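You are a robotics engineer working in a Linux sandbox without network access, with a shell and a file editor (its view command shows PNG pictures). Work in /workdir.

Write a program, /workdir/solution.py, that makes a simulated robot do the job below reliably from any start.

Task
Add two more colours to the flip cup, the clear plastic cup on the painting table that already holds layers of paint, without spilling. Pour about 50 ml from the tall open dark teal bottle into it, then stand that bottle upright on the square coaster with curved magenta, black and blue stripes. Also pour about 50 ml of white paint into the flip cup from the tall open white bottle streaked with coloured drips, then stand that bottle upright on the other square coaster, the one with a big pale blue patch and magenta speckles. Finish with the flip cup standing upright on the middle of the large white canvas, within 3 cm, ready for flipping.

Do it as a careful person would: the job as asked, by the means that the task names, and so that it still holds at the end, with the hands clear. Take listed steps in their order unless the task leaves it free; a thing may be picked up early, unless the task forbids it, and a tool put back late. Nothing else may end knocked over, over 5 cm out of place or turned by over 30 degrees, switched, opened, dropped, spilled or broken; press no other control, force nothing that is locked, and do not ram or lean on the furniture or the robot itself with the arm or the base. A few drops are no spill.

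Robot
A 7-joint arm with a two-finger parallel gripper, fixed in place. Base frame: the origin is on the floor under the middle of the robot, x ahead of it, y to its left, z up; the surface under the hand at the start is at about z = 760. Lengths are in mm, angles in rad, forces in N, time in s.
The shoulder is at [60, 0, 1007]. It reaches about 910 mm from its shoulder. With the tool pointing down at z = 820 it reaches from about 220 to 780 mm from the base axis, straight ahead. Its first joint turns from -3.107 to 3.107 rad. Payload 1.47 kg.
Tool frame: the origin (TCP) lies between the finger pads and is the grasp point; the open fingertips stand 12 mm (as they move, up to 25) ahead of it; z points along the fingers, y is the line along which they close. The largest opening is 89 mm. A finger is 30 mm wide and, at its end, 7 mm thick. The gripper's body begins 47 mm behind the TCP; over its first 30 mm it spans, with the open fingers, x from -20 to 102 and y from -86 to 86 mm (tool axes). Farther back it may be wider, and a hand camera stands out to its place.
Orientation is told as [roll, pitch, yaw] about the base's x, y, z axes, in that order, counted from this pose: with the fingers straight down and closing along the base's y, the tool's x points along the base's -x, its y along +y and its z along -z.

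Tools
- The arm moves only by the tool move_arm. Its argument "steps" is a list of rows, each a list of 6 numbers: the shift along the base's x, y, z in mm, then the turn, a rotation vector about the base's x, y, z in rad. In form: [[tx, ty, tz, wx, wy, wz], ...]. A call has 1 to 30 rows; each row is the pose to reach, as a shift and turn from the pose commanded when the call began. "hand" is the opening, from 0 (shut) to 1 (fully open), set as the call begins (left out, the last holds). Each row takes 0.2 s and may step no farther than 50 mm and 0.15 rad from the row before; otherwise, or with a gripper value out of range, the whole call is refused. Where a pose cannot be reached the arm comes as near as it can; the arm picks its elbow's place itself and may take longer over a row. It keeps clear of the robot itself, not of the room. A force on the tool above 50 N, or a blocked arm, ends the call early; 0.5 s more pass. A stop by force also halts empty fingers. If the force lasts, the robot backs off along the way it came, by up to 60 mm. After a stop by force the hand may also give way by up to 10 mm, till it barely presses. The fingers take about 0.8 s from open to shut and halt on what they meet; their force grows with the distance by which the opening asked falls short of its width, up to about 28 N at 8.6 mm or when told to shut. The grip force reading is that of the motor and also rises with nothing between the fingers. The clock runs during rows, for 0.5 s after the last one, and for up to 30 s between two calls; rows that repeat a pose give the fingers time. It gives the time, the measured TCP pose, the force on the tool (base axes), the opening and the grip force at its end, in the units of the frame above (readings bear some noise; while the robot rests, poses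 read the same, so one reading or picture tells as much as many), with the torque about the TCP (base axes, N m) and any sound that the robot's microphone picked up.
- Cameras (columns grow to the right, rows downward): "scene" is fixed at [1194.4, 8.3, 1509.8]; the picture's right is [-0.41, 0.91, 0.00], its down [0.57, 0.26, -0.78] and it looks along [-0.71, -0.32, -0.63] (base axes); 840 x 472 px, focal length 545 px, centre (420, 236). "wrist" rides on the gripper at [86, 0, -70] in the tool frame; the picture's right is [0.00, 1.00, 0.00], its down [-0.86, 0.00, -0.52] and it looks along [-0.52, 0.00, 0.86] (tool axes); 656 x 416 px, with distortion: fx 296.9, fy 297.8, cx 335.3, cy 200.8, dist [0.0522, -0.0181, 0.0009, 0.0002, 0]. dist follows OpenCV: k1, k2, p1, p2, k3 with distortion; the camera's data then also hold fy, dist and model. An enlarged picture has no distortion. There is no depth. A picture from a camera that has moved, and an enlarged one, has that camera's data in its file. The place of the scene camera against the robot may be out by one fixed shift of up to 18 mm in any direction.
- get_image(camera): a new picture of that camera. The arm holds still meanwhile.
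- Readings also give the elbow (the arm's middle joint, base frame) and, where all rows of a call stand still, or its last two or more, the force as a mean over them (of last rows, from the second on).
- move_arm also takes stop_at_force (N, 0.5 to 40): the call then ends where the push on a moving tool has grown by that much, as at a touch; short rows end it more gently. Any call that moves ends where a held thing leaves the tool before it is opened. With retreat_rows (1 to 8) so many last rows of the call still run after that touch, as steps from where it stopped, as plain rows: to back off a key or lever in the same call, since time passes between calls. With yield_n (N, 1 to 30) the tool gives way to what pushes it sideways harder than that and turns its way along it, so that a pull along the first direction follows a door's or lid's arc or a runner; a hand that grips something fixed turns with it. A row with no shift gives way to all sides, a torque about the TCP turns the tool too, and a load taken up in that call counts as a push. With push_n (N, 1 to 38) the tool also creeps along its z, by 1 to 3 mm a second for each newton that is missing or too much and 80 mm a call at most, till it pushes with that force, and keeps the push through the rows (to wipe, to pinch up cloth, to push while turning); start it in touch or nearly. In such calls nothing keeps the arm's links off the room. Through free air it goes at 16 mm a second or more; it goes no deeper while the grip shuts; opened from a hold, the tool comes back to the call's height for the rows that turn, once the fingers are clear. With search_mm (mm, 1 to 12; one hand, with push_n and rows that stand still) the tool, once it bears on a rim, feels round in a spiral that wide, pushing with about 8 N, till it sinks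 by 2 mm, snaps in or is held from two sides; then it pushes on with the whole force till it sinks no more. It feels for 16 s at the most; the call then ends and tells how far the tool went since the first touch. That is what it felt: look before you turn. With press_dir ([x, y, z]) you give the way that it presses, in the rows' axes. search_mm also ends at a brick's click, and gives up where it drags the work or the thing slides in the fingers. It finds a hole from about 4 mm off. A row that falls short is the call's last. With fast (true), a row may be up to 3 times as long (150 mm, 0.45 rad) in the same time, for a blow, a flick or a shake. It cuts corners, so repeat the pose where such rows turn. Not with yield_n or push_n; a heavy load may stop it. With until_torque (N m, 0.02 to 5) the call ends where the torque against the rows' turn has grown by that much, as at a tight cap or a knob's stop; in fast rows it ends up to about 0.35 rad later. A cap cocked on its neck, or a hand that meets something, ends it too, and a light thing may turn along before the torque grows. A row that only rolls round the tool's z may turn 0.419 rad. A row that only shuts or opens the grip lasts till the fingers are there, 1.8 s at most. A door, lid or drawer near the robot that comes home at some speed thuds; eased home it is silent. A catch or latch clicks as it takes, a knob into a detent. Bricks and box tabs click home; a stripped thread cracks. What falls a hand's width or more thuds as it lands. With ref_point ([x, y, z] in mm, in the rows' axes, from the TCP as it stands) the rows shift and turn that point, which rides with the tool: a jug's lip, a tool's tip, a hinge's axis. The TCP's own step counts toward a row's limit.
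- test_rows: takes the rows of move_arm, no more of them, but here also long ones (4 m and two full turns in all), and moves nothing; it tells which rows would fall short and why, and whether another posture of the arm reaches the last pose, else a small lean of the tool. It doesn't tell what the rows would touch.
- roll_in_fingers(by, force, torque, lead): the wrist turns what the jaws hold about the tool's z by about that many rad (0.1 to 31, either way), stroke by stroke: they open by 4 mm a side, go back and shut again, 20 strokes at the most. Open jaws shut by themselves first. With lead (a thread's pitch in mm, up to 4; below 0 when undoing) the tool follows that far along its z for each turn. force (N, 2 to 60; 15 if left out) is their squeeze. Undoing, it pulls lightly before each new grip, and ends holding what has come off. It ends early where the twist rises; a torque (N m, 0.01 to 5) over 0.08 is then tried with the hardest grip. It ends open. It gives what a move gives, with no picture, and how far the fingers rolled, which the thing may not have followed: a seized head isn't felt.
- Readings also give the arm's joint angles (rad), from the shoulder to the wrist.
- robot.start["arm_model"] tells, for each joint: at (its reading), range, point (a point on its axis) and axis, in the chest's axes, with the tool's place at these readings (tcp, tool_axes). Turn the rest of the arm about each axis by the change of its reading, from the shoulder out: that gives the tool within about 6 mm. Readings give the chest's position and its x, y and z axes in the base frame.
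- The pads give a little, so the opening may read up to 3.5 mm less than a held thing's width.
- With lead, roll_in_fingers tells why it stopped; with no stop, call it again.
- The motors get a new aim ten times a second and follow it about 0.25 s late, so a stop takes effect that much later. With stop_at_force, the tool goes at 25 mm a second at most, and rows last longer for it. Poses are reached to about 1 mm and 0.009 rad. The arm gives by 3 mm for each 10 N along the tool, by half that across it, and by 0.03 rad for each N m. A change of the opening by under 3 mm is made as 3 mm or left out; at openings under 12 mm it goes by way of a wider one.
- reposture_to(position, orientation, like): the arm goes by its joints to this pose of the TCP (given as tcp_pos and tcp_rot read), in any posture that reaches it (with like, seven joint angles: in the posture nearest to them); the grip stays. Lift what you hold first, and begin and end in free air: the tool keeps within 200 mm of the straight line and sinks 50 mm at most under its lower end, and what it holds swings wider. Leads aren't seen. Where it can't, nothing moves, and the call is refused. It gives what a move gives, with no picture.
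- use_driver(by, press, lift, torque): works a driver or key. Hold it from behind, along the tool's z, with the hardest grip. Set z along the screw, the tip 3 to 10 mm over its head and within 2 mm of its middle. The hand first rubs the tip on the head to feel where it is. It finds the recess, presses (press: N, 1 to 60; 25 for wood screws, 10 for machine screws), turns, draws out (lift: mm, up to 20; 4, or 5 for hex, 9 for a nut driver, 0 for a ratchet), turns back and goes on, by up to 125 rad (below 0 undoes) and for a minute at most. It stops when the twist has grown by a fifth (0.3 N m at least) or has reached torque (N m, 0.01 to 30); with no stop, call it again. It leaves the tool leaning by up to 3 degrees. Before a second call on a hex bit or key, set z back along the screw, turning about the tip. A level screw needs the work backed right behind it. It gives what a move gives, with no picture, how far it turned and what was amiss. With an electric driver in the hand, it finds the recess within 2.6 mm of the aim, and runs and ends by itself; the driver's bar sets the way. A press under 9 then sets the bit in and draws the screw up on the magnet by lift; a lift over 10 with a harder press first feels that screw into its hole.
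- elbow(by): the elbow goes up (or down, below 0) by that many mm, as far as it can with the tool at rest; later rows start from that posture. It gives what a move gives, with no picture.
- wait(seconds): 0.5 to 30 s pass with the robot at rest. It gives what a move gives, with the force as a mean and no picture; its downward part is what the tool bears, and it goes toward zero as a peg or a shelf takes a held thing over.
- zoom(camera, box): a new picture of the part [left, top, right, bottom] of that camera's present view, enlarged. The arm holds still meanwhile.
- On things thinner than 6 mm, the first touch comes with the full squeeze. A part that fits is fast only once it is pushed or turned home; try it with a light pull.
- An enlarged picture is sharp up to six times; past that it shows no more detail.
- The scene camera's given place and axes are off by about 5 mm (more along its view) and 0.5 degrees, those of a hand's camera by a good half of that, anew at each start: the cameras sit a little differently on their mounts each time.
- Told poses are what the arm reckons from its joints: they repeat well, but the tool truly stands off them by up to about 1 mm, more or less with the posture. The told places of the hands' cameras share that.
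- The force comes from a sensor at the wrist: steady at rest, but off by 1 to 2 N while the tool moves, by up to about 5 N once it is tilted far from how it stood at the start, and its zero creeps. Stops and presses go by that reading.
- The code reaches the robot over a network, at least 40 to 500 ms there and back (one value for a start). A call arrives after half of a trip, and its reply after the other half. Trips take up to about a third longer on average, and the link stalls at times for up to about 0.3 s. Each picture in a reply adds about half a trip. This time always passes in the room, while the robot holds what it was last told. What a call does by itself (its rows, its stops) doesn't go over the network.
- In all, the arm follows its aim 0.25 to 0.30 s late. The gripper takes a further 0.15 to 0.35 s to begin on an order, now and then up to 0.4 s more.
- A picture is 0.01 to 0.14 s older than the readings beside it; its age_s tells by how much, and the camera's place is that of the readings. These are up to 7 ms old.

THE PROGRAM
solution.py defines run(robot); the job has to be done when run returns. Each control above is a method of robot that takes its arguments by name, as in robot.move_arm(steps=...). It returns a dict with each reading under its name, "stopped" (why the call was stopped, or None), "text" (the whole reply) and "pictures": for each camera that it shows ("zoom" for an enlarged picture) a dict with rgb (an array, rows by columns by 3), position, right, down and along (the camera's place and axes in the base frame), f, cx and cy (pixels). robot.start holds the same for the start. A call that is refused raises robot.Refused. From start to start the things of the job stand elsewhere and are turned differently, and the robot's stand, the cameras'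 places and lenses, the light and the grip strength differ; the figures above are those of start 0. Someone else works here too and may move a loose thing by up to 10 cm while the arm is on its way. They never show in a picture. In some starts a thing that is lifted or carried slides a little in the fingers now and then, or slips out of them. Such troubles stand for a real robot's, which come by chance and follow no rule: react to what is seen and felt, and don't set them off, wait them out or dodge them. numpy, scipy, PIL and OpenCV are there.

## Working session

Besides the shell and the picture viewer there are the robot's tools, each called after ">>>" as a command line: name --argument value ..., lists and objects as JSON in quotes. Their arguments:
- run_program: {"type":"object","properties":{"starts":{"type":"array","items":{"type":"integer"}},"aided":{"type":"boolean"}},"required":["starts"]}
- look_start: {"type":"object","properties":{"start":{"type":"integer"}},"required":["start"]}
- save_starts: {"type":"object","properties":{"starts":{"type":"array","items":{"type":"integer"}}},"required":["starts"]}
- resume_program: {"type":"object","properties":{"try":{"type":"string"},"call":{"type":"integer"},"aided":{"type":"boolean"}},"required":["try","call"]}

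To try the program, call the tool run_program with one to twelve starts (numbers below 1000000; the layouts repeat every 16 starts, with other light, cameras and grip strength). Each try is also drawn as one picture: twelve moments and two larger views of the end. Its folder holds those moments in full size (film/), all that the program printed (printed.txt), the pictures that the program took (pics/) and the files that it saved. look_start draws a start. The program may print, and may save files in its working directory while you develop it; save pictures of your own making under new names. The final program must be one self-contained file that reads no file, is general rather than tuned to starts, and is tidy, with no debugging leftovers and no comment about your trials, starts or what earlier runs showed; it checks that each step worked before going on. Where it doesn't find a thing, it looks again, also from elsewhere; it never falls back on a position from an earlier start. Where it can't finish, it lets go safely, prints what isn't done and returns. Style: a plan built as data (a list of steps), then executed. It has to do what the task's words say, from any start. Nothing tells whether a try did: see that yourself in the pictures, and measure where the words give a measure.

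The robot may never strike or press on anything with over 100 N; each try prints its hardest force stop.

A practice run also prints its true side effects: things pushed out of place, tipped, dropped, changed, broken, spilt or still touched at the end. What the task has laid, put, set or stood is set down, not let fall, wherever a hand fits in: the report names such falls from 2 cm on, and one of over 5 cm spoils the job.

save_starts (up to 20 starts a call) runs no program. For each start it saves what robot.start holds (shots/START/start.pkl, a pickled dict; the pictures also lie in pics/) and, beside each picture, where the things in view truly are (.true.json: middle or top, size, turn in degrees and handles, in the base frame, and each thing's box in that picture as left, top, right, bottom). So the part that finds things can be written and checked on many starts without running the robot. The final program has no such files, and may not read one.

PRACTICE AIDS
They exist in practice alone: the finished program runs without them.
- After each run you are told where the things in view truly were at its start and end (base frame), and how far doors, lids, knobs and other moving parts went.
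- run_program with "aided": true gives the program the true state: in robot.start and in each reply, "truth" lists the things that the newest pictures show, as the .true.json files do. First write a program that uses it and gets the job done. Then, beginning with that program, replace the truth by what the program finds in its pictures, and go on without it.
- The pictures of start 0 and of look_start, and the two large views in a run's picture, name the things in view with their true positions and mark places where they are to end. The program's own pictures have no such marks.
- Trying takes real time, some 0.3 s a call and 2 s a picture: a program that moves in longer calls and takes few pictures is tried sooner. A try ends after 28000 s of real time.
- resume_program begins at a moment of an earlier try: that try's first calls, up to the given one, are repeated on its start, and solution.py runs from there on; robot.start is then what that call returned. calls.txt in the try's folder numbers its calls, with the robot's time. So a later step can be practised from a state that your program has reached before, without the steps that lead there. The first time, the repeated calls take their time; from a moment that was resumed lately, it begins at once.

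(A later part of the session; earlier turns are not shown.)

```bash
cd /workdir && cat src/p2_vision.py
```

```text
# ---------------------------------------------------------------- outlines in pictures

SEEN = 0.3
CIRCLE = heading(np.linspace(0, 2 * np.pi, 60, endpoint=False))
SQUARE = np.concatenate([np.array([(0.5, t, 0) for t in np.linspace(-0.47, 0.47, 15)]) @ turn(k * np.pi / 2 * UP).T
                         for k in range(4)])


class Sight:
    """A view, the part of it that nothing known hides, and its edges, blurred and sharp."""

    def __init__(self, view, open_to=None):
        self.view = view
        self.open_to = np.ones(view.image.shape[:2], np.float32) if open_to is None else open_to
        self.edges = [self.edge_field(sigma) for sigma in (2.0, 1.0)]

    def edge_field(self, sigma):
        """For each pixel the direction of the edge through it as a doubled angle, long where the edge is clear."""
        image = blur(np.log(self.view.image + 20), sigma)
        gx, gy = (cv2.Sobel(image, cv2.CV_32F, *order, scale=sigma / 8) for order in ((1, 0), (0, 1)))
        xx, yy, xy = ((a * b).mean(2) for a, b in ((gx, gx), (gy, gy), (gx, gy)))
        strength = np.sqrt(xx + yy) + 1e-6
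        scale = self.open_to / (strength * (strength + 0.02))
        return np.dstack([(yy - xx) * scale, -2 * xy * scale])

    def shows(self, points):
        return self.view.sample(self.open_to, points) > 0.99

    def along_edges(self, outlines, sharp):
        """For each point of closed lines, how well the line runs along an edge there."""
        pixels = self.view.project(outlines)
        tangent = (np.roll(pixels, -1, -2) - np.roll(pixels, 1, -2)) @ (1, 1j)
        doubled = (tangent / (np.abs(tangent) + 1e-9)) ** 2
        found = self.view.sample(self.edges[sharp], outlines)
        return found[..., 0] * doubled.real + found[..., 1] * doubled.imag

    def paint_edge(self, centres, radii):
        """For each point of level circles, how much darker it is just inside than anywhere just outside."""
        pixel = max(0.5, np.linalg.norm(centres[0] - self.view.position) / self.view.focal[0])
        red = np.log(self.view.image[..., 0] + 15)
        inside, *outside = (self.view.sample(red, centres[:, None] + (radii + k * pixel)[:, None, None] * CIRCLE)
                            for k in (-1, 1, 2.4, 3.8))
        return np.clip(np.min(outside, 0) - inside, 0, 0.8)


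def pooled(sights, outlines, measure):
    """The mean of a measure over those points of each outline that are in view; lower where few are."""
    total, seen = np.zeros((2, len(outlines)))
    for sight in sights:
        near = sight.shows(outlines[:, ::10]).any(1)
        if near.any():
            shown = sight.shows(outlines[near])
            total[near] += (measure(sight, near) * shown).mean(1)
            seen[near] += shown.mean(1)
    return total / np.maximum(seen, 0.35 + 0.1 * len(sights))


def outline_score(sights, outlines, sharp):
    return pooled(sights, outlines, lambda sight, near: sight.along_edges(outlines[near], sharp))


def lattice(*axes):
    """All combinations of steps, each axis given as (reach, step)."""
    steps = [np.arange(-reach, reach + step / 2, step) for reach, step in axes]
    return np.stack(np.meshgrid(*steps, indexing="ij"), -1).reshape(-1, len(axes))


def around(point, reach, step):
    return point + lattice((reach, step), (reach, step), (0, 1))


def peaks(places, scores, apart, count):
    """The best places that lie apart from each other."""
    scores, found = scores.copy(), []
    while len(found) < count and np.isfinite(scores).any():
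        found.append(places[scores.argmax()])
        scores[apart_by(places, found[-1]) < apart] = -np.inf
    return found


# ---------------------------------------------------------------- the vessels

def rim_of(name):
    height, radius = VESSELS[name].rim
    return radius * CIRCLE + height * UP


def paint_level(sights, foot):
    """How clearly the edge of the paint shows in a cup that stands about there, how high it is, and the cup's foot."""
    centre = foot + 75 * UP
    for reach, step, span, rung in ((3, 1, 32, 1.6), (1, 0.25, 2.4, 0.4), (0.2, 0.1, 0.6, 0.1)):
        centres = centre + lattice((reach, step), (reach, step), (span, rung))
        radii = VESSELS[CUP].radius(centres[:, 2] - foot[2])
        scores = pooled(sights, centres[:, None] + radii[:, None, None] * CIRCLE,
                        lambda sight, near: sight.paint_edge(centres[near], radii[near]))
        centre = centres[scores.argmax()]
    return scores.max(), centre[2] - foot[2], np.append(centre[:2], foot[2])


def find_paint(sight, foot):
    """The paint level of a cup within reach of a place, found without its rim, which glare may hide."""
    centres = foot + 73 * UP + lattice((110, 2.5), (110, 2.5), (15, 6))
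    scores = outline_score([sight], centres[:, None] + VESSELS[CUP].radius(centres[:, 2, None, None] - foot[2]) * CIRCLE, False)
    feet = [foot] + [np.append(centre[:2], foot[2]) for centre in peaks(centres, scores, 4, 8)]
    return max((paint_level([sight], foot) for foot in feet), key=lambda found: found[0])


def like_flip_cup(sights, foot):
    """From 0 to 1, how far a cup there lets the light table show through its wall and holds paint."""
    wall = foot + (VESSELS[CUP].radius(108) * CIRCLE + 108 * UP)[None]
    light = [sight.view.sample(sight.view.image, wall)[sight.shows(wall), 1] / np.percentile(sight.view.image[::8, ::8], 80)
             for sight in sights]
    clear = np.clip((np.percentile(np.concatenate(light + [[0]]), 60) - 0.35) / 0.2, 0, 1)
    return clear * min(1, 0.3 + 3 * paint_level(sights, foot)[0])


def marks_score(name, sights, feet):
    """How well the ribs, the streaks and the shoulder of a bottle show at each place."""
    height, radius, side, sense = np.array(VESSELS[name].marks).T[..., None]
    total, seen = np.zeros((2, len(feet)))
    for sight in sights:
        half = heading(bearing(sight.view.position - feet[0]) + np.linspace(-1.3, 1.3, 24))
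        arcs = feet[:, None] + ((radius * side)[..., None] * half + height[..., None] * UP).reshape(-1, 3)
        shown = sight.shows(arcs)
        total += (sight.along_edges(arcs, True) * shown * np.repeat(sense, len(half))).mean(1)
        seen += shown.mean(1)
    return total / np.maximum(seen, 0.5)


def vessel_score(name, sights, feet):
    score = np.maximum(0, outline_score(sights, feet[:, None] + rim_of(name), True))
    return np.sqrt(score * np.maximum(0, marks_score(name, sights, feet))) if VESSELS[name].marks else score


def find_vessel(name, sights, feet):
    """Where among the given places a vessel most likely stands, as (score, foot)."""
    found = [(0.0, None)]
    for foot in peaks(feet, outline_score(sights, feet[:, None] + rim_of(name), False), 9, 8):
        for reach, step in ((4, 1), (0.75, 0.25)):
            near = around(foot, reach, step)
            scores = vessel_score(name, sights, near)
            foot = near[scores.argmax()]
        found.append((scores.max() * (like_flip_cup(sights, foot) if name == CUP else 1), foot))
    return max(found, key=lambda pair: pair[0])


def find_again(name, sights, layout, margin):
    """Where a vessel is now, as (score, foot); a new place has to fit better than its last one by a margin."""
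    last = layout.places[name]
    feet = around(last, 125, 2.5)
    feet = feet[(layout.gap(feet + 100 * UP, name) > 15) & (apart_by(feet, last) > 8)]
    here, there = find_vessel(name, sights, around(last, 3, 1.5)), find_vessel(name, sights, feet)
    return there if there[0] > here[0] + margin else here


def without_vessel(open_to, view, name):
    """The open part of a view, told in a vessel's frame, less what the vessel hides."""
    vessel, hidden = VESSELS[name], np.zeros(open_to.shape, np.uint8)
    rings = np.array([(radius + 3) * CIRCLE + height * UP for height, radius in vessel.outline])
    pixels = view.project(rings).astype(np.int32)
    for pair in zip(pixels, pixels[1:]):
        cv2.fillConvexPoly(hidden, cv2.convexHull(np.concatenate(pair)), 1)
    return open_to * (hidden == 0)


class Hold:
    """How the top of a vessel looks as it is gripped, for telling later how it has slid and swung in the fingers.

    Its views are told in the tool's frame.
    """

    def __init__(self, grip, view):
        vessel = VESSELS[grip.name]
        height, radius = vessel.rim
        bands = [(radius + out) * CIRCLE + height * UP for out in np.arange(-2, 1.6, 0.7)]
        if grip.name != CUP:
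            near_side = heading(np.pi + np.linspace(-1.2, 1.2, 24))
            bands += [vessel.radius(h) * near_side + h * UP for h in np.arange(height - 45, height, 2.5)]
        points = (np.concatenate(bands) - grip.offset) @ grip.axes
        pattern = self.edges_at(view, points[None])[0]
        clearest = np.argsort(-np.linalg.norm(pattern, axis=1))[:360:2]
        self.grip, self.points, self.pattern, self.shift = grip, points[clearest], pattern[clearest], np.zeros(2)

    @staticmethod
    def edges_at(view, points):
        sight = Sight(view.shrunk(4))
        return sight.view.sample(sight.edges[True], points)

    def measure(self, view):
        """The grip as it now is; a change counts only if it fits clearly better than none."""
        changes = lattice((15, 0.6), (0.32, 0.008)) - (12, 0)
        tries = self.shift + changes
        swings = turn(tries[:, 1:] * (0, 1, 0))
        slides = tries[:, :1] * (swings @ self.grip.axes[2])
        found = self.edges_at(view, place_points(slides, swings, self.points))
        scores = (found * self.pattern).sum((1, 2)) / (self.pattern ** 2).sum()
        best = (scores - np.abs(changes) @ (0.008, 0.4)).argmax()
        self.shift, axes = tries[best], self.grip.axes @ swings[best].T
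        return Grip(self.grip.name, self.grip.offset - axes @ slides[best], axes)


# ---------------------------------------------------------------- the coasters and the canvas

def on_squares(poses, points):
    """Points of a level thing at each of its poses, given as (x, y, z, turn)."""
    return place_points(poses[:, :3], turn(poses[:, 3:] * UP), points)


def shades(image):
    """Brightness and two colour differences, on a scale that the strength of the light only shifts."""
    red, green, blue = np.moveaxis(np.log(image + 15), -1, 0)
    return np.stack([0.3 * green, red - green, blue - green], -1)


class Stand:
    """A flat place that a vessel is to stand on, at a pose (x, y, z, turn)."""

    def __init__(self, pose):
        self.pose = pose

    def fit(self, _sights):
        """A function that scores poses against the sights; a spot on the table has nothing to be known by."""
        return lambda poses: np.zeros(len(poses))

    def search(self, fit, shift, spin):
        """The best score and pose within a shift and a turn, each given as (reach, step)."""
        pose = self.pose
        for shift, spin in ((shift, spin), ((4, 1), (0.08, 0.02))):
            poses = pose + lattice(shift, shift, (0, 1), spin)
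            scores = np.concatenate([fit(part) for part in np.array_split(poses, len(poses) // 1000 + 1)])
            pose = poses[scores.argmax()]
        return scores.max(), pose

    def follow(self, sights):
        """Takes a new pose if the sights show the thing clearly somewhere else."""
        fit = self.fit(sights)
        (here, _), (there, pose) = self.search(fit, (2, 2), (0, 1)), self.search(fit, (120, 5), (0.6, 0.12))
        if there > max(0.6, here + 0.15):
            self.pose = pose


class Canvas(Stand):
    """It is known again by its edges."""

    def __init__(self, corners):
        super().__init__(np.append(corners.mean(0), 0))
        self.corners = corners - self.pose[:3]

    def fit(self, sights):
        edge = legs([*self.corners, self.corners[0]], (20,) * 4)
        coarse = [Sight(sight.view.shrunk(2)) for sight in sights]
        return lambda poses: outline_score(coarse, on_squares(poses, edge), False)


class Coaster(Stand):
    """It is known again by its painted pattern."""

    SPOTS = lattice((45, 7.5), (45, 7.5), (0, 1))

    def __init__(self, pose, image, sheet):
        super().__init__(pose)
        self.pattern = sheet.read(shades(blur(image, 2.5 / sheet.cell)), on_squares(pose[None], self.SPOTS))[0]

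    def fit(self, sights):
        sheet = Sheet.around(self.pose, 220, 2.0)
        points = sheet.points(COASTER_TOP)
        layers = [(shades(blur(sight.view.sample(sight.view.image, points), 1.2)), grow(sight.shows(points), -2))
                  for sight in sights]
        return lambda poses: np.max([self.likeness(*layer, sheet, poses) for layer in layers], 0)

    def likeness(self, image, shown, sheet, poses):
        """How well the pattern fits at each pose, less where little of it shows."""
        points = on_squares(poses, self.SPOTS)
        weights = sheet.read(shown, points)[..., None]
        count = weights.sum(1, keepdims=True) + 1e-3
        x, y = ((v - (v * weights).sum(1, keepdims=True) / count) * weights
                for v in (sheet.read(image, points), self.pattern))
        alike = (x * y).sum((1, 2)) / np.sqrt((x * x).sum((1, 2)) * (y * y).sum((1, 2)) + 1e-3)
        return alike * np.minimum(1, 2 * count.ravel() / len(self.SPOTS)) ** 0.5


def tints(image, bare):
    """How much redder and how much bluer than the bare table a picture from above is."""
    return np.moveaxis(shades(blur(image * (image[bare].mean() / np.median(image[bare], 0)), 0.8)), -1, 0)[1:]


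def find_coasters(sights, image, sheet, bare):
    """The flat squares painted in magenta and pale blue; the speckled one is blue in the middle, the other not."""
    red, blue = tints(image, bare)
    magenta = np.clip(np.minimum(red, blue) / 0.12, 0, 1) * bare
    pale_blue = np.clip((np.minimum(0, blue) - red) / 0.10, 0, 1) * bare
    both = np.sqrt(blur(magenta, 25 / sheet.cell) * blur(pale_blue, 25 / sheet.cell))
    painted, bluer = blur(np.maximum(magenta, pale_blue), 6 / sheet.cell), blur(pale_blue - magenta, 14 / sheet.cell)
    found = []
    for place in peaks(sheet.points(COASTER_TOP)[::3, ::3].reshape(-1, 3), both[::3, ::3].ravel(), 80, 6):
        pose = np.append(place, 0)
        for sharp, shift, spin in ((False, (28, 4), (0.8, 0.1)), (True, (3, 0.75), (0.075, 0.025))):
            near = pose + lattice(shift, shift, (0, 1), spin)
            inside = sheet.read(painted, on_squares(near, 0.8 * COASTER_SIDE * SQUARE)).mean(-1)
            scores = outline_score(sights, on_squares(near, COASTER_SIDE * SQUARE), sharp) * inside
            pose = near[scores.argmax()]
        found.append((scores.max() * np.sqrt(sheet.read(both, pose)), pose))
    coasters = {}
    for score, pose in sorted(found, key=lambda pair: -pair[0]):
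        name = SPECKLED if sheet.read(bluer, pose) > 0 else STRIPED
        if score > 0.06 and name not in coasters and all(apart_by(pose, c.pose) > 90 for c in coasters.values()):
            coasters[name] = Coaster(pose, image, sheet)
    return coasters


def white_face(image, cell, raised_there):
    """The brightest large plain patch of a picture from above, with its duller parts where they are known raised."""
    whiteness = image.min(2)
    plain = ndimage.minimum_filter(ndimage.median_filter(whiteness, 3), int(100 / cell))
    middle = ndimage.minimum_filter(plain, int(120 / cell)).argmax()
    white = whiteness > np.where(raised_there, 0.62, 0.86) * ndimage.maximum_filter(plain, int(240 / cell)).flat[middle]
    labels, _ = ndimage.label(grow(grow(ndimage.binary_fill_holes(white), -int(30 / cell)), int(30 / cell)))
    return labels == labels.flat[middle]


def find_canvas(sights, clouds, surfaces, sheet):
    """The corners of the top of the large, raised, white rectangle, or None."""
    patch = white_face(mosaic(sights, clouds, sheet, TABLE + 100), sheet.cell, False)
    points = np.concatenate([cloud.image[::4, ::4].reshape(-1, 3) for cloud in clouds])
    points = points[(points[:, 2] > TABLE + 10) & (points[:, 2] < TABLE + 150)]
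    points = points[sheet.read(patch, points)]
    if len(points) < 200:
        return None
    top = np.median(points[:, 2])
    fine = Sheet.around(sheet.points(top)[patch].mean(0), 440, 4.0)
    level = grow(grow(np.abs(surfaces + TABLE - top) < 14, 4), -4)
    face = white_face(mosaic(sights, clouds, fine, top), fine.cell, sheet.read(level, fine.points(top)))
    hull = cv2.convexHull(np.argwhere(face).astype(np.float32))
    box = cv2.minAreaRect(hull)
    if cv2.contourArea(hull) < 0.92 * np.prod(box[1]) or not 200 < min(box[1]) * fine.cell < 700:
        return None
    return fine.at(cv2.boxPoints(box), top)


class Survey:
    """What pairs of views from above show of the table."""

    def __init__(self, views, open_to):
        self.sights = [Sight(view, open_to) for view in views[::2]]
        self.clouds = [stereo(a, b, open_to) for a, b in zip(views[::2], views[1::2])]
        self.middle = np.mean([view.position for view in views], 0)
        self.sheet = Sheet.around(self.middle, 850, Clutter.CELL)
        self.surfaces, self.unseen = relief(self.clouds, self.sheet)
        self.fine = Sheet.around(self.middle, 700, 2.0)
        self.image = mosaic(self.sights, self.clouds, self.fine, COASTER_TOP)
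        flat = grow(grow(self.surfaces >= 0, 5), -5) & (np.maximum(self.surfaces, self.unseen) < 30)
        self.bare = self.sheet.read(flat, self.fine.points(TABLE)) & (self.image.min(2) > 0)

    def vessel(self, name, others):
        """Where a vessel stands on the table, away from the other ones, or None."""
        if name == CUP:
            likely = (self.surfaces >= 40) & (self.surfaces <= 130)
            likely = grow(likely & ~grow(grow(likely, -6), 7), 1)
        else:
            likely = grow((self.surfaces >= 170) & (self.surfaces <= 260), 1)
            likely = grow(grow(likely, -3), 1)
        for place in others:
            likely &= apart_by(self.sheet.points(TABLE), place) > 60
        if not likely.any():
            return None
        feet = around(self.sheet.points(TABLE)[likely][:, None], 3.3, 3.3).reshape(-1, 3)
        score, foot = find_vessel(name, self.sights, feet)
        return foot if score > SEEN else None

    def clearings(self):
        """Spots with nothing but the light table around them, not even a wooden stick."""
        red, blue = tints(self.image, self.bare)
        wood = grow(grow((red > 0.08) & (blue < -0.08), -2), 3)
        light = blur(self.image.mean(2), 12) > 0.55 * np.median(self.image[self.bare])
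        low = self.sheet.read(self.surfaces < 20, self.fine.points(TABLE))
        spots = grow(self.bare & low, -28) & ~grow(wood, 20) & light
        return self.fine.points(TABLE)[::10, ::10][spots[::10, ::10]]

    def coasters(self):
        return find_coasters(self.sights, self.image, self.fine, self.bare) if self.bare.any() else {}

    def canvas(self):
        corners = find_canvas(self.sights, self.clouds, self.surfaces, self.sheet)
        return None if corners is None else Canvas(corners)

    def clutter(self, places, canvas, arm):
        """All that stands or may stand on the table, but for the job's vessels and the robot."""
        heights, points = np.maximum(self.surfaces, self.unseen), self.sheet.points(TABLE)
        corners = on_squares(canvas.pose[None], canvas.corners)[0]
        cells = np.round((corners[:, 1::-1] - self.sheet.corner[::-1]) / self.sheet.cell).astype(np.int32)
        face = cv2.fillConvexPoly(np.zeros(self.sheet.shape, np.uint8), cells, 1) > 0
        heights = np.where(face, np.maximum(canvas.pose[2] - TABLE, self.unseen * ~grow(face, -2)), heights)
        for name, place in places.items():
            distance, floor = apart_by(points, place), max(0, place[2] - COASTER_TOP)
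            reach = {TEAL: 54, WHITE: 54, CUP: 62}.get(name, 50)
            tall = (distance < 68) & (heights > 180) & (name in (TEAL, WHITE))
            heights = np.where((distance < reach) | tall, floor, heights)
        heights[apart_by(points, arm.shoulder) < 165] = 0
        return Clutter(self.sheet.corner, heights)
```

```bash
cd /workdir && cat src/p2_camera.py src/p2_relief.py src/p3_drive.py src/dbg.py; cat ed.py data.py
```

```text
# ---------------------------------------------------------------- cameras

@dataclass
class View:
    """A picture with its camera: axes holds the picture's right, down and along as columns."""
    image: np.ndarray
    position: np.ndarray
    axes: np.ndarray
    focal: np.ndarray
    centre: np.ndarray
    dist: np.ndarray

    @classmethod
    def of(cls, picture):
        axes = Rotation.from_matrix(np.column_stack([picture[k] for k in ("right", "down", "along")])).as_matrix()
        return cls(np.asarray(picture["rgb"], np.float32), np.array(picture["position"], float), axes,
                   np.array([picture["f"], picture.get("fy", picture["f"])]),
                   np.array([picture["cx"], picture["cy"]]) - 0.5, np.array(picture.get("dist", np.zeros(5))))

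    def corrected(self, error):
        """The view with its mount's error, a shift and a turn in the camera's own axes, taken out."""
        return replace(self, position=self.position + self.axes @ error[:3], axes=self.axes @ turn(error[3:] / 500))

    def within(self, origin, axes):
        """The view told in another frame."""
        return replace(self, position=(self.position - origin) @ axes, axes=axes.T @ self.axes)

    def shrunk(self, by):
        image = cv2.resize(self.image, None, fx=1 / by, fy=1 / by, interpolation=cv2.INTER_AREA)
        return replace(self, image=image, focal=self.focal / by, centre=(self.centre + 0.5) / by - 0.5)

    def project(self, points):
        local = (points - self.position) @ self.axes
        depth = np.maximum(local[..., 2], 1e-3)
        x, y = np.clip(local[..., 0] / depth, -1.6, 1.6), np.clip(local[..., 1] / depth, -1.6, 1.6)
        k1, k2, p1, p2, k3 = self.dist
        r2 = x * x + y * y
        k = 1 + r2 * (k1 + r2 * (k2 + r2 * k3))
        return np.stack([x * k + 2 * p1 * x * y + p2 * (r2 + 2 * x * x),
                         y * k + 2 * p2 * x * y + p1 * (r2 + 2 * y * y)], -1) * self.focal + self.centre

    def sample(self, image, points):
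        """What an image in this view's pixels shows at the points; zero outside it."""
        pixels = self.project(points).astype(np.float32)
        rows = pixels.reshape(-1, pixels.shape[-2], 2)
        values = np.concatenate([cv2.remap(image, rows[i:i + 30000], None, cv2.INTER_LINEAR)
                                 for i in range(0, len(rows), 30000)])
        return values.reshape(points.shape[:-1] + image.shape[2:])

    def hit(self, local_rays, height):
        rays = local_rays @ self.axes.T
        return self.position + rays * (height - self.position[2]) / rays[..., 2:]


@dataclass
class Sheet:
    """A level grid of points, on which pictures are laid out as if seen from straight above."""
    corner: np.ndarray
    shape: tuple
    cell: float

    @classmethod
    def around(cls, middle, half, cell):
        count = 2 * int(half / cell) + 1
        return cls(np.array(middle[:2]) - cell * (count // 2), (count, count), cell)

    def at(self, cells, height):
        xy = self.corner + self.cell * np.asarray(cells)
        return np.concatenate([xy, np.full(xy.shape[:-1] + (1,), height)], -1)

    def points(self, height):
        return self.at(np.moveaxis(np.indices(self.shape), 0, -1), height)

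    def read(self, image, points):
        """The values of a map on this sheet under the points."""
        cells = np.round((points[..., :2] - self.corner) / self.cell).astype(int)
        return image[tuple(np.moveaxis(np.clip(cells, 0, np.array(self.shape) - 1), -1, 0))]


def blur(image, sigma):
    return cv2.GaussianBlur(image, (0, 0), sigma)


def grow(mask, cells):
    """The mask widened by so many cells, or narrowed if they are negative."""
    disc = cv2.getStructuringElement(cv2.MORPH_ELLIPSE, (2 * abs(cells) + 1,) * 2)
    return (cv2.dilate if cells > 0 else cv2.erode)(mask.astype(np.uint8), disc) > 0


def texture(view, open_to, sheet, height):
    """The fine pattern that a view shows on a plane, free of its lighting, and where it shows it."""
    points = sheet.points(height)
    seen = view.sample(open_to, points) > 0.99
    grey = view.sample(np.log(blur(view.image.mean(2), 0.7) + 12), points) * seen
    weight = seen.astype(np.float32)
    fine, coarse = (blur(grey, mm / sheet.cell) / (blur(weight, mm / sheet.cell) + 1e-4) for mm in (2.0, 8.0))
    return (fine - coarse) * seen, seen


def table_matches(views, masks, sheet):
    """Spots on the table that two views both show, as a ray in each of the two cameras."""
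    layers = [texture(view, mask, sheet, TABLE) for view, mask in zip(views, masks)]
    images = [np.clip(128 + 500 * pattern, 0, 255).astype(np.uint8) for pattern, _ in layers]
    inner = [grow(seen, -7) for _, seen in layers]
    matches = []
    for a, b in itertools.combinations(range(len(views)), 2):
        shared = inner[a] & inner[b]
        if shared.sum() * sheet.cell ** 2 < 200 ** 2:
            continue
        first = cv2.goodFeaturesToTrack(images[a], 150, 0.02, 9, mask=shared.astype(np.uint8))
        if first is None:
            continue
        second = cv2.calcOpticalFlowPyrLK(images[a], images[b], first, None, winSize=(15, 15), maxLevel=2)[0]
        patches = [np.array([cv2.getRectSubPix(images[k], (13, 13), p[0].tolist()).ravel() for p in spots], float)
                   for k, spots in ((a, first), (b, np.clip(second, 0, min(sheet.shape) - 1)))]
        x, y = (p - p.mean(1, keepdims=True) for p in patches)
        alike = (x * y).sum(1) > 0.88 * np.sqrt((x * x).sum(1) * (y * y).sum(1)) + 300
        rays = [(sheet.at(spots[alike, 0, ::-1], TABLE) - views[k].position) @ views[k].axes
                for k, spots in ((a, first), (b, second))]
        if alike.sum() >= 8:
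            matches.append((a, b, *rays))
    return matches


def mount_errors(views, masks, sheet):
    """The errors of the two cameras' mounts that make all views agree on the table; the scene view is the last."""
    matches = table_matches(views, masks, sheet)

    def misfit(errors):
        fixed = [view.corrected(errors[:6]) for view in views[:-1]] + [views[-1].corrected(errors[6:])]
        gaps = [(fixed[a].hit(one, TABLE) - fixed[b].hit(other, TABLE))[:, :2].ravel() for a, b, one, other in matches]
        return np.concatenate(gaps + [errors * np.repeat((0.5, 0.05), 6)])

    errors = np.zeros(12)
    for scale in (4.0, 1.0, 0.4):
        errors = optimize.least_squares(misfit, errors, loss="cauchy", f_scale=scale, max_nfev=15).x
    return errors[:6], errors[6:]

# ---------------------------------------------------------------- heights from pairs of pictures

def stereo(a, b, open_to):
    """The points that two views side by side both show, as the pixels of a view straight down; NaN where unsure."""
    focal, shape = 280.0, (470, 740)
    base = np.linalg.norm(b.position - a.position)
    across = (b.position - a.position) / base
    down = np.cross(across, UP) / np.linalg.norm(across[:2])
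    axes = np.column_stack([across, down, np.cross(across, down)])
    along = a.axes[:, 2] @ axes
    centre = np.array(shape[::-1]) / 2 - 1.3 * focal * along[:2] / along[2]
    rows, columns = np.indices(shape)
    rays = np.dstack([(columns - centre[0]) / focal, (rows - centre[1]) / focal, np.ones(shape)]) @ axes.T
    images = [np.clip(70 * np.log(view.sample(view.image, view.position + rays) + 10) - 160, 0, 255).astype(np.uint8)
              for view in (a, b)]
    seen = [view.sample(open_to, view.position + rays) > 0.99 for view in (a, b)]
    matcher = cv2.StereoSGBM_create(4, 64, 5, P1=600, P2=3000, disp12MaxDiff=1, uniquenessRatio=10,
                                    speckleWindowSize=60, speckleRange=1, mode=cv2.STEREO_SGBM_MODE_HH4)
    shift = matcher.compute(*images) / 16
    sound = (shift >= 4) & seen[0] & seen[1][rows, np.maximum(columns - shift.round().astype(int), 0)]
    points = a.position + rays * np.where(sound, focal * base / np.maximum(shift, 1), np.nan)[..., None]
    return View(points.astype(np.float32), a.position, axes, np.full(2, focal), centre, np.zeros(5))


def relief(clouds, sheet):
    """Two maps of heights: of the surfaces that the views agree on (below zero where there is none),
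    and of the space that none of them shows to be free."""
    levels = np.arange(0, SAFE_HEIGHT - TABLE, sheet.cell)
    voxels = (sheet.points(TABLE)[:, :, None] + levels[:, None] * UP).astype(np.float32)
    free, taken = np.zeros((2,) + voxels.shape[:3], np.int16)
    for cloud in clouds:
        heights = cloud.image[..., 2] - TABLE
        room = 1000 - ndimage.maximum_filter(np.nan_to_num(heights, nan=1000), 3)
        free += 1000 - cloud.sample(room, voxels.reshape(len(voxels), -1, 3)).reshape(free.shape) < levels - 8
        cells = np.round((cloud.image[heights > -15] - np.append(sheet.corner, TABLE)) / sheet.cell).astype(int)
        cells[:, 2] = np.maximum(cells[:, 2], 0)
        cells = cells[((cells >= 0) & (cells < free.shape)).all(1)]
        taken += np.bincount(np.ravel_multi_index(cells.T, free.shape), minlength=free.size).reshape(free.shape) >= 5
    solid = (taken >= np.where(levels > sheet.cell, 2, 1)) & (taken > free)
    clear = (free > 0) & (free >= taken)
    return np.where(solid, levels, -1).max(2), np.where(clear.any(2), levels[clear.argmax(2)] - 15, levels[-1])


def mosaic(sights, clouds, sheet, height):
    """A plane seen from above, put together from the views that show it unhidden, with little of their glare."""
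    points = sheet.points(height)
    layers = []
    for sight, cloud in zip(sights, clouds):
        hiding = grow(cloud.image[..., 2] > height + 30, 3).astype(np.float32)
        shown = sight.shows(points) & (cloud.sample(hiding, points) == 0)
        layers.append(np.where(shown[..., None], sight.view.sample(sight.view.image, points), 999).astype(np.int16))
    layers = np.sort(layers, 0)
    rank = np.maximum(0, ((layers < 999).sum(0) - 1) // 3)
    return (np.take_along_axis(layers, rank[None], 0)[0] % 999).astype(np.float32)

# ---------------------------------------------------------------- moving the robot

class Driver:
    """Sends motions to the robot and keeps its newest readings."""

    OPEN = 89.0

    def __init__(self, robot):
        self.robot, self.reading = robot, robot.start
        self.aim = self.tool()

    def tool(self):
        return np.array(self.reading["tcp_pos"]), Rotation.from_euler("xyz", self.reading["tcp_rot"]).as_matrix() @ TOOL_DOWN

    @property
    def q(self):
        return np.array(self.reading["joint angles"])

    @property
    def width(self):
        return self.reading["gripper_width"]

    @property
    def clock(self):
        return self.reading["clock"]

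    def send(self, positions, axes, **options):
        """One call through the given tool poses; tells why it stopped, if it did."""
        rows = np.column_stack([positions - self.aim[0], turn_vector(axes @ self.aim[1].T)])
        self.reading = self.robot.move_arm(steps=rows.tolist(), **options)
        astray = np.linalg.norm(self.tool()[0] - positions[-1]) > 6
        stopped = self.reading["stopped"] or ("fell short" if astray else None)
        self.aim = self.tool() if stopped else (positions[-1], axes[-1])
        return stopped

    def glide(self, positions, axes, step=28.0, swing=0.08, **options):
        """Moves smoothly from the present aim through a chain of tool poses."""
        positions = np.vstack([self.aim[0], positions])
        turns = Rotation.from_matrix(np.concatenate([self.aim[1][None], axes]))
        spans = np.maximum(np.linalg.norm(np.diff(positions, axis=0), axis=1) / step,
                           (turns[1:] * turns[:-1].inv()).magnitude() / swing)
        marks = np.append(0, np.cumsum(spans + 1e-6))
        calls = int(marks[-1] / 26) + 1
        for part in range(calls):
            rows = int(marks[-1] / calls) + 4
            pace = np.minimum(1, np.minimum(np.arange(1, rows + 1), np.arange(rows, 0, -1)) / 3)
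            at = np.minimum(marks[-1], (part + np.cumsum(pace) / pace.sum()) * marks[-1] / calls)
            path = np.column_stack([np.interp(at, marks, column) for column in positions.T])
            stopped = self.send(path, Slerp(marks, turns)(at).as_matrix(), **options)
            if stopped:
                return stopped
        return None

    def go(self, positions, axes, **pace):
        stopped = self.glide(positions, axes, **pace)
        if stopped:
            raise Trouble(f"the arm did not get there: {stopped}")

    def shift(self, by):
        self.go((self.aim[0] + by)[None], self.aim[1][None])

    def hand(self, width, rows=7):
        self.send(np.tile(self.aim[0], (rows, 1)), np.tile(self.aim[1], (rows, 1, 1)), hand=width / self.OPEN)

    def reposture(self, position, axes, like):
        angles = Rotation.from_matrix(axes @ TOOL_DOWN).as_euler("xyz")
        try:
            self.reading = self.robot.reposture_to(position=position.tolist(), orientation=angles.tolist(),
                                                   like=like.tolist())
        except self.robot.Refused as refusal:
            raise Trouble(f"the arm found no way: {refusal}") from refusal
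        self.aim = self.tool() if self.reading["stopped"] else (position, axes)
        if self.reading["stopped"]:
            raise Trouble(f"the arm did not get there: {self.reading['stopped']}")

    def weigh(self, seconds):
        """The mean downward force on the tool."""
        self.reading = self.robot.wait(seconds=seconds)
        return -self.reading["mean force"][2]



class Eyes:
    """Takes pictures and takes the errors of the cameras' mounts out of them."""

    ENLARGE = 2.4

    def __init__(self, robot, tool):
        self.robot, self.errors, self.past_fingers = robot, {}, None
        self.whole_scene = View.of(robot.start["pictures"]["scene"])
        self.mount = View.of(robot.start["pictures"]["wrist"]).within(*tool)

    def raw(self):
        return View.of(self.robot.get_image(camera="wrist")["pictures"]["wrist"])

    def calibrate(self, views):
        """Learns the mounts' errors and where the fingers show from raw views of the table; gives the views put right."""
        brightest = blur(np.percentile([view.image.mean(2) for view in views], 90, axis=0).astype(np.float32), 1.5)
        self.past_fingers = (~grow(brightest < 0.5 * np.median(brightest), 4)).astype(np.float32)
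        masks = [self.past_fingers] * len(views[::2]) + [Sight(self.whole_scene).open_to]
        sheet = Sheet.around(self.whole_scene.hit(UP, TABLE), 750, 2.5)
        self.errors["wrist"], self.errors["scene"] = mount_errors(views[::2] + [self.whole_scene], masks, sheet)
        return [view.corrected(self.errors["wrist"]) for view in views]

    def wrist(self):
        return self.raw().corrected(self.errors["wrist"])

    def in_hand(self, view):
        """A wrist view told in the tool's frame."""
        return replace(self.mount.corrected(self.errors["wrist"]), image=view.image)

    def close_up(self, camera, whole, point):
        size = np.array(whole.image.shape[1::-1])
        half = size / (2 * self.ENLARGE)
        middle = np.clip(whole.project(point), half, size - half)
        reply = self.robot.zoom(camera=camera, box=np.round([middle - half, middle + half]).ravel().tolist())
        return View.of(reply["pictures"]["zoom"]).corrected(self.errors[camera])

    def scene(self, point):
        return self.close_up("scene", self.whole_scene, point)
import json, time, pickle, traceback
NAMES={TEAL:'teal paint bottle',WHITE:'white paint bottle',CUP:'flip cup',STRIPED:'magenta and black coaster',SPECKLED:'pale blue and magenta coaster',CANVAS:'large canvas face'}
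np.set_printoptions(precision=2,suppress=True,linewidth=200)
class G: clock=0; pic=0; T={}; job=None; weights=[]
def log(*a):
    with open('log.txt','a') as f: print('%6.1f p%03d'%(G.clock,G.pic),*a,file=f)
def true(n):
    t=G.T.get(NAMES.get(n)); return None if t is None else np.array(t.get('centre',t.get('top')),float)
def err(n,p):
    t=true(n); return '' if t is None or p is None else 'err %s'%(np.array(p[:2])-t[:2]).round(1)
class Spy:
    def __init__(s,r): s.r=r; s.start=r.start; s.Refused=r.Refused; s.see(r.start)
    def see(s,x):
        G.clock=x.get('clock',G.clock)
        for t in x.get('truth',[]):
            n=t['name']; k='centre' if 'centre' in t else 'top'; held=G.job and G.job.load and NAMES[G.job.load.grip.name]==n
            if n in G.T and n in NAMES.values() and not held and np.linalg.norm(np.subtract(t[k],G.T[n][k]))>3: log('TRUTH MOVED',n,G.T[n][k],t[k],t.get('tilt'))
            G.T[n]=t
    def __getattr__(s,n):
        def f(**k):
            try: x=getattr(s.r,n)(**k)
            except s.Refused as e: log('REFUSED',n,str(e)[:150]); raise
            if n in('get_image','zoom'): G.pic+=1
            s.see(x)
            if x.get('stopped'): log('stopped',x['stopped'][:70],x['tcp_pos'],x['wrist_force'],x['gripper_width'])
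            if x.get('sound') or x.get('sounds'): log('SOUND',x.get('sound'),x.get('sounds'))
            return x
        return f
def wrap(owner,name,after):
    f=owner[name] if isinstance(owner,dict) else getattr(owner,name)
    def g(*a,**k):
        t=time.process_time(); r=f(*a,**k); G.dt=time.process_time()-t; after(r,*a,**k); return r
    owner.__setitem__(name,g) if isinstance(owner,dict) else setattr(owner,name,g)
def _fa(r,name,sights,layout,margin):
    log('find',name[:5],'scene' if margin>0.15 else 'wrist','%.2f'%r[0],'shift',None if r[1] is None else (r[1]-layout.places[name])[:2].round(1),err(name,r[1]))
wrap(globals(),'find_again',_fa)
wrap(Job,'__init__',lambda r,j,*a: setattr(G,'job',j))
def _learn(r,j,s):
    log('survey',len(s.sights),'missing',r,'errors',j.eyes.errors['wrist'],j.eyes.errors['scene'],'%.0fs'%G.dt)
    if not r:
        log(*[f'{n[:6]} {err(n,p)}' for n,p in {**j.layout.places,**{n:s.pose for n,s in j.stands.items()}}.items()])
        pickle.dump((j.eyes.errors,j.eyes.past_fingers,j.layout.clutter.corner[:2],j.layout.clutter.heights,j.layout.places,{n:vars(s) for n,s in j.stands.items()}),open('state.pkl','wb'))
wrap(Job,'learn',_learn)
wrap(Job,'make_room',lambda r,j,*a: log('make room',[str(s) for s in r],CLEARING in j.stands and j.stands[CLEARING].pose[:2]-j.layout.places[CUP][:2]))
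wrap(Planner,'plan',lambda r,p,acts,q,pose,g,L: log('plan',[a for a,_ in acts],g.name[:5],'cost %.1f e%d %.0fs'%(r['cost'],p.effort,G.dt),r.get('pour','')))
wrap(Job,'travel',lambda r,j,q: np.abs(j.driver.q-q).max()>0.1 and log('travel off',q,j.driver.q))
wrap(Planner,'confirms',lambda r,*a: r or log('not confirmed'))
G.found=[]
wrap(Stand,'search',lambda r,s,*a: G.found.append('%.2f %s'%(r[0],(r[1]-s.pose)[[0,1,3]])))
wrap(Job,'follow',lambda r,j,g,s: log('follow',g[:6],r.round(0),err(g,r),'%.0fs'%G.dt,*G.found[-2:]))
wrap(Hold,'measure',lambda r,h,v: log('hold',h.shift,'w',G.job.driver.width))
wrap(Job,'close',lambda r,j,n: log('closed',j.driver.width,j.driver.reading['grasp_force'],j.driver.reading['wrist_force']))
wrap(Job,'pick',lambda r,j,*a: log('picked weight %.2f'%j.load.weight))
wrap(Job,'lower',lambda r,j: log('lowered',j.pose()))
def _look(r,p):
    log('LEVEL',p.name[:5],'%.1f'%r,'score %.2f'%G.level[0],'cup',p.job.layout.places[CUP])
wrap(globals(),'paint_level',lambda r,*a: setattr(G,'level',r))
wrap(Pouring,'look',_look)
wrap(Driver,'weigh',lambda r,d,s: G.weights.append((d.clock,s,r,float(np.arccos(np.clip(d.aim[1][2]@G.job.load.grip.axes[2],-1,1))) if G.job.load else 0)))
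def _dose(r,p,w,rough): log('DOSE',p.name[:5],'wanted %.1f felt %.1f tilt %.3f rate %.1f'%(w,r,p.angle,p.rate),'weight %.2f'%p.load.weight); json.dump(G.weights,open('weights.json','w'))
wrap(Pouring,'dose',_dose)
wrap(Job,'let_go',lambda r,j: log('let go'))
_run,_print=run,print
def print(*a,**k):
    if 'file' in k: return _print(*a,**k)
    log('##',*a)
    if not str(a[0]).startswith('done'): _print(*a)
def run(robot):
    try: _run(Spy(robot))
    except Exception: log(traceback.format_exc()); raise
    _print('poured',{k[:5]:round(v) for k,v in G.job.poured.items()},'clock',G.clock)
def edit(p):
    global s,path
    path='/workdir/src/'+p+'.py'; s=open(path).read()
def sub(a,b,cnt=1):
    global s
    assert s.count(a)>=1,a
    s=s.replace(a,b,cnt); open(path,'w').write(s)
def between(a,b): i=s.index(a); return s[i:s.index(b,i)]
import json,glob,time,pickle,os
from util import loadpic
from PIL import Image
for f in ['p0_head','p1_motion','p2_camera','p2_relief','p2_vision']:
    if os.path.exists(f'/workdir/src/{f}.py'): exec(compile(open(f'/workdir/src/{f}.py').read(),f,'exec'))
np.set_printoptions(precision=2,suppress=True,linewidth=200)
def loadrun(d):
    L=json.load(open(f'{d}/log.json')); fs=sorted(glob.glob(f'{d}/pics/*.png'))[2:]
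    for l,f in zip(L,fs): l['file']=f
    return L
def V(l): return View.of(loadpic(l['file'] if isinstance(l,dict) else l))
def save(im,f='pics/a.png'): Image.fromarray(np.clip(im,0,255).astype(np.uint8)).save(f)
def grid(ims,cols):
    ims=list(ims); ims+=[ims[0]*0]*(-len(ims)%cols); return np.vstack([np.hstack(ims[i:i+cols]) for i in range(0,len(ims),cols)])
RUNS=[f'runs/010_start{s}' for s in (0,2,3,4,5,6,7,8,9,10,12,13)]+['runs/009_start1']
def survey(d):
    L=loadrun(d); e,s,op=pickle.load(open(f'{d}/cal.pkl','rb')); vs=[V(l).corrected(e) for l in L if l['tag']=='survey']; sc=V(f'{d}/pics/000_scene.png').corrected(s)
    T={}
    for l in L:
        if l['tag']=='survey':
            for k,t in l['truth'].items(): T.setdefault(k,np.array(t.get('centre',t.get('top')),float))
    return vs+[sc],[op]*len(vs)+[np.ones(sc.rgb.shape[:2],np.float32)],T,L
NAMES={TEAL:'teal paint bottle',WHITE:'white paint bottle',CUP:'flip cup',STRIPED:'magenta and black coaster',SPECKLED:'pale blue and magenta coaster',CANVAS:'large canvas face'}
RUNS2=sorted(glob.glob('runs/011_*'))
def survey2(d):
    L=loadrun(d); e,s,op=pickle.load(open(f'{d}/cal.pkl','rb')); vs=[V(l).corrected(e) for l in L if l['tag']=='survey']; sc=V(f'{d}/pics/000_scene.png').corrected(s)
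    T=json.load(open(f'{d}/truth.json')); return vs,op,sc,T
def P(T,n): t=T[NAMES.get(n,n)]; return np.array(t.get('centre',t.get('top')),float)
def rel(d):
    cl,corner,lo,hi=pickle.load(open(f'{d}/rel.pkl','rb')); return [View(np.dstack([c[0].astype(np.float32)]*3),*c[1:],np.zeros(5)) for c in cl],Sheet(corner,lo.shape,10.),lo,hi
def plot(series,xr,yr,size=(600,300)):
    im=np.full((size[1],size[0],3),255,np.uint8); cols=[(200,0,0),(0,140,0),(0,0,220),(200,120,0),(140,0,140),(0,140,140)]
    for x in np.linspace(*xr,6): u=int((x-xr[0])/(xr[1]-xr[0])*(size[0]-1)); cv2.line(im,(u,0),(u,size[1]),(220,220,220)); cv2.putText(im,'%g'%x,(u+2,size[1]-4),0,.4,(0,0,0))
    for y in np.linspace(*yr,5): u=int((1-(y-yr[0])/(yr[1]-yr[0]))*(size[1]-1)); cv2.line(im,(0,u),(size[0],u),(220,220,220)); cv2.putText(im,'%.2g'%y,(2,u+12),0,.4,(0,0,0))
    for k,(x,y) in enumerate(series):
        p=np.column_stack([(np.array(x)-xr[0])/(xr[1]-xr[0])*size[0],(1-(np.array(y)-yr[0])/(yr[1]-yr[0]))*size[1]]); cv2.polylines(im,[np.round(np.nan_to_num(p)).astype(np.int32)],False,cols[k%6],1,cv2.LINE_AA)
    return im
def pic(d,n):
    return sorted(glob.glob(f'{d}/pics/*.png'))[n+1]
def state(d): return pickle.load(open(f'{d}/state.pkl','rb'))
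def holds(d):
    W=json.load(open(f'{d}/weights.json')); out=[]
    for t,s,w,tilt in W:
        if tilt>1:
            if not out or abs(out[-1][0]-tilt)>1e-3: out.append([tilt,[],[]])
            out[-1][1].append(t); out[-1][2].append(w)
    return out
def showholds(d):
    for tilt,t,w in holds(d): print('%.3f t%.1f %6.1f |'%(tilt,t[0],-w[0]/PAINT_WEIGHT),*['%.0f'%((w[0]-x)/PAINT_WEIGHT) for x in w[1:]],'  dt %.2f'%(np.diff(t).mean() if len(t)>1 else 0))
def survey3(d,n=24):
    e,op=state(d)[:2]; f=f'/tmp/sv_{os.path.basename(d)}.pkl'
    S=Survey([V(pic(d,k)).corrected(e['wrist']) for k in range(1,n+1)],op); return S
```

```bash
cd /workdir && cat mock.py; ls runs; ls runs/013_start48 | head -30; df -h . | tail -1
```

```text
import sys,os,pickle,glob,time
os.makedirs('/tmp/mock',exist_ok=True)
src=open('/workdir/solution.py').read(); exec(compile(src,'solution.py','exec'))
d=sys.argv[1]; st=pickle.load(open('/workdir/'+d+'/state.pkl','rb')); n=int(d.split('start')[1])%16
start=pickle.load(open(f'/workdir/shots/{n}/start.pkl','rb')); os.chdir('/tmp/mock'); open('log.txt','w')
rng=np.random.default_rng(0)
class R:
    class Refused(Exception): pass
    def __init__(s):
        s.start=start; s.arm=Arm(start); s.q=np.array(start['joint angles']); s.p=np.array(start['tcp_pos']); s.a=Rotation.from_euler('xyz',start['tcp_rot']).as_matrix()@TOOL_DOWN
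        s.mount=View.of(start['pictures']['wrist']).within(s.p,s.a); s.clock=0; s.w=89; s.places=dict(st[4]); s.held=None; s.out={TEAL:0,WHITE:0,CUP:0}
    def tick(s,T):
        s.clock+=T
        if s.held in (TEAL,WHITE):
            t=np.arccos((s.a@Grip.usual(s.held).axes.T)[2,2])
            for _ in range(10): s.out[s.held]+=0.013*max(0,1500*(t-(1.55 if s.held==TEAL else 1.65))-s.out[s.held])**1.5*T/10
    def rd(s,stopped=None):
        f=[0,0,-(4.5-s.out[s.held]*PAINT_WEIGHT) if s.held else 0]
        return {'clock':s.clock,'tcp_pos':list(s.p),'tcp_rot':list(Rotation.from_matrix(s.a@TOOL_DOWN).as_euler('xyz')),'joint angles':list(s.q),'gripper_width':s.w,'grasp_force':12 if s.held else 0,'stopped':stopped,'mean force':f,'wrist_force':f}
    def move_arm(s,steps,hand=None,stop_at_force=None):
        steps=np.array(steps); assert 1<=len(steps)<=30; dd=np.diff(np.vstack([np.zeros(6),steps]),axis=0); assert np.linalg.norm(dd[:,:3],axis=1).max()<=50 and np.linalg.norm(dd[:,3:],axis=1).max()<=0.15,dd
        if hand is not None:
            if hand<0.85 and not s.held: s.held=min(s.places,key=lambda n:apart_by(s.places[n],s.p)); s.w=75
            elif hand>0.95:
                if s.held: s.places[s.held]=Grip.usual(s.held).pose(s.p,s.a)[:3]
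                s.held=None; s.w=89
        p,a=s.p,s.a; s.tick(0.3)
        for r in steps:
            s.p,s.a=p+r[:3],turn(r[3:])@a; q,ok=s.arm.follow(s.q[None],s.p[None],s.a[None],4); s.q=q[0]; s.tick(0.2)
            if not ok[0]: print('unreached',s.p)
            if stop_at_force:
                foot=Grip.usual(s.held).pose(s.p,s.a)[:3]; top=max([TABLE]+[v['pose'][2] for v in st[5].values() if apart_by(v['pose'],foot)<50])
                if foot[2]<top: s.p=s.p+(top-foot[2])*UP; return s.rd('force')
        s.tick(0.8); return s.rd()
    def reposture_to(s,position,orientation,like): s.q=np.array(like); s.p=np.array(position); s.a=Rotation.from_euler('xyz',orientation).as_matrix()@TOOL_DOWN; s.tick(3); return s.rd()
    def wait(s,seconds): s.tick(seconds+0.6); return s.rd()
    def pic(s,c):
        p=dict(start['pictures'][c])
        if c=='wrist': ax=s.a@s.mount.axes; p.update(position=s.p+s.a@s.mount.position,right=ax[:,0],down=ax[:,1],along=ax[:,2])
        return p
    def get_image(s,camera): return {'pictures':{camera:s.pic(camera)}}
    def zoom(s,camera,box): return {'pictures':{'zoom':s.pic(camera)}}
r=R()
def cal(s,v): s.errors,s.past_fingers=st[0],st[1]; return v
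Eyes.calibrate=cal
Survey=lambda *a:None
def learn(j,_):
    j.layout=Layout(Clutter(st[2],st[3]),dict(r.places)); j.clearings=np.array([[400,y,760.] for y in range(-300,300,30)])
    for n,v in st[5].items(): o=object.__new__(Canvas if n==CANVAS else Coaster); vars(o).update(v); j.stands[n]=o
    return []
Job.learn=learn
find_again=lambda name,s,l,m:(0.6,r.places[name].copy())
paint_level=lambda s,f:(0.6,optimize.brentq(lambda h:cup_volume(h)-205-r.out[TEAL]-r.out[WHITE],0,200),r.places[CUP].copy())
find_paint=paint_level
if 'G' in globals(): wrap(globals(),'paint_level',lambda r,*a: setattr(G,'level',r))
if len(sys.argv)>2: exec(sys.argv[2])
run(r); print(r.out,r.places,r.clock)
002_start0
003_start14
004_start11
004_start13
005_start6
006_start0
007_start0
008_start0
008_start1
008_start3
009_start1
010_start0
010_start10
010_start12
010_start13
010_start2
010_start3
010_start4
010_start5
010_start6
010_start7
010_start8
010_start9
011_start16
011_start17
011_start18
011_start19
011_start20
011_start23
011_start24
011_start27
012_start32
012_start35
013_start48
013_start49
013_start50
013_start51
013_start52
013_start53
013_start54
013_start55
calls.txt
film
film.png
log.txt
pics
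printed.txt
solution.py
state.pkl
weights.json
/dev/vda        252G  2.9G   79G   4% /
```

```bash
cd /workdir && grep -h -E "follow|## " runs/013_start48/log.txt | cut -c1-170 | head -70
```

```text
  72.9 p024 ## done: survey
  72.9 p024 ## done: make room
 137.4 p032 ## done: pick teal bottle
 274.5 p049 ## done: pour 50 ml from teal bottle -> flip cup
 274.5 p053 follow stripe [501. -83. 767.] err [-1.3  0.2] 3s 0.96 [0. 0. 0.] 0.96 [0. 0. 0.]
 286.7 p055 follow stripe [501. -83. 767.] err [-1.3  0.2] 3s 0.91 [0. 0. 0.] 0.91 [0. 0. 0.]
 292.2 p057 follow stripe [501. -83. 767.] err [-1.3  0.2] 2s 0.88 [ 1.   -3.   -0.04] 0.88 [ 1.   -3.   -0.04]
 308.5 p060 follow stripe [501. -83. 767.] err [-1.3  0.2] 4s 0.40 [-1. -1.  0.] 0.53 [-111.     -4.     -0.08]
 308.5 p060 ## done: stand teal bottle -> striped coaster
 372.4 p068 ## done: pick white bottle
 489.2 p081 ## done: pour 50 ml from white bottle -> flip cup
 489.2 p085 follow speckl [ 793. -289.  767.] err [-1.6  0.4] 2s 0.47 [1.   0.   0.02] 0.51 [114.   -89.    -0.28]
 505.5 p087 follow speckl [ 793. -289.  767.] err [-1.6  0.4] 2s 0.25 [6.   4.   0.08] 0.48 [112.   -95.    -0.28]
 510.2 p089 follow speckl [ 793. -289.  767.] err [-1.6  0.4] 3s 0.21 [0.   2.   0.06] 0.49 [112.   -95.    -0.28]
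 527.7 p092 follow speckl [ 838. -187.  767.] err [ 43.4 102.4] 4s 0.19 [ 6.    6.   -0.02] 0.75 [ 45.   102.    -0.32]
 527.7 p092 ## failed: stand white bottle -> speckled coaster: the white bottle stands 112 mm off the middle of the speckled coaster
 607.3 p116 ## done: survey
 607.3 p116 ## done: make room
 666.5 p124 ## done: pick white bottle
 666.5 p128 follow speckl [ 838. -187.  767.] err [ 43.4 102.4] 2s 0.30 [2.   6.   0.04] 0.52 [-52.   -31.    -0.64]
 677.6 p130 follow speckl [ 838. -187.  767.] err [ 43.4 102.4] 2s 0.22 [-6.    6.    0.08] 0.41 [ 119.   -124.     -0.56]
 683.0 p132 follow speckl [ 838. -187.  767.] err [ 43.4 102.4] 2s 0.25 [-6.    6.    0.08] 0.41 [-26.    2.    0.3]
 699.8 p135 follow speckl [885. -78. 767.] err [ 90.4 211.4] 3s 0.20 [-2.   -1.   -0.06] 0.76 [ 47.   109.    -0.04]
 699.8 p135 ## failed: stand white bottle -> speckled coaster: the white bottle stands 119 mm off the middle of the speckled coaster
 781.7 p159 ## done: survey
 781.7 p159 ## done: make room
 849.2 p167 ## done: pick white bottle
 849.2 p171 follow speckl [885. -78. 767.] err [ 90.4 211.4] 3s 0.04 [-5.   -5.    0.08] 0.41 [-99.    31.     0.56]
 862.1 p173 follow speckl [885. -78. 767.] err [ 90.4 211.4] 3s 0.15 [ 0.    5.   -0.08] 0.42 [25.   96.    0.22]
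 868.0 p175 follow speckl [885. -78. 767.] err [ 90.4 211.4] 3s 0.16 [-3.    5.   -0.08] 0.45 [22.   94.    0.18]
 886.0 p178 follow speckl [926.  10. 767.] err [131.4 299.4] 5s 0.26 [ 6.   -6.   -0.08] 0.79 [41.   88.    0.18]
 886.0 p178 ## failed: stand white bottle -> speckled coaster: the white bottle stands 98 mm off the middle of the speckled coaster
 969.1 p202 ## done: survey
 969.1 p202 ## done: make room
1034.9 p210 ## done: pick white bottle
1034.9 p214 follow speckl [926.  10. 767.] err [131.4 299.4] 2s 0.24 [-6.    6.    0.08] 0.54 [-61.  101.    0.3]
1046.9 p216 follow speckl [926.  10. 767.] err [131.4 299.4] 3s 0.00 [-6.   -6.   -0.08] 0.57 [-61.   99.    0.3]
1053.6 p218 follow speckl [926.  10. 767.] err [131.4 299.4] 3s 0.01 [-6.    2.    0.08] 0.53 [-63.  103.    0.2]
1071.0 p221 follow speckl [977. 101. 767.] err [182.4 390.4] 4s 0.27 [ 6.   -6.    0.04] 0.72 [51.   91.    0.08]
1071.0 p221 ## failed: stand white bottle -> speckled coaster: the white bottle stands 103 mm off the middle of the speckled coaster
1153.2 p245 ## done: survey
1153.2 p245 ## done: make room
1153.2 p248 ## failed: pick white bottle: no clear way was found for the white bottle
1153.2 p248 ## not done: survey; make room; pick white bottle; stand white bottle -> speckled coaster; pick flip cup; stand flip cup -> canvas; inspect teal bottle -> str
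```

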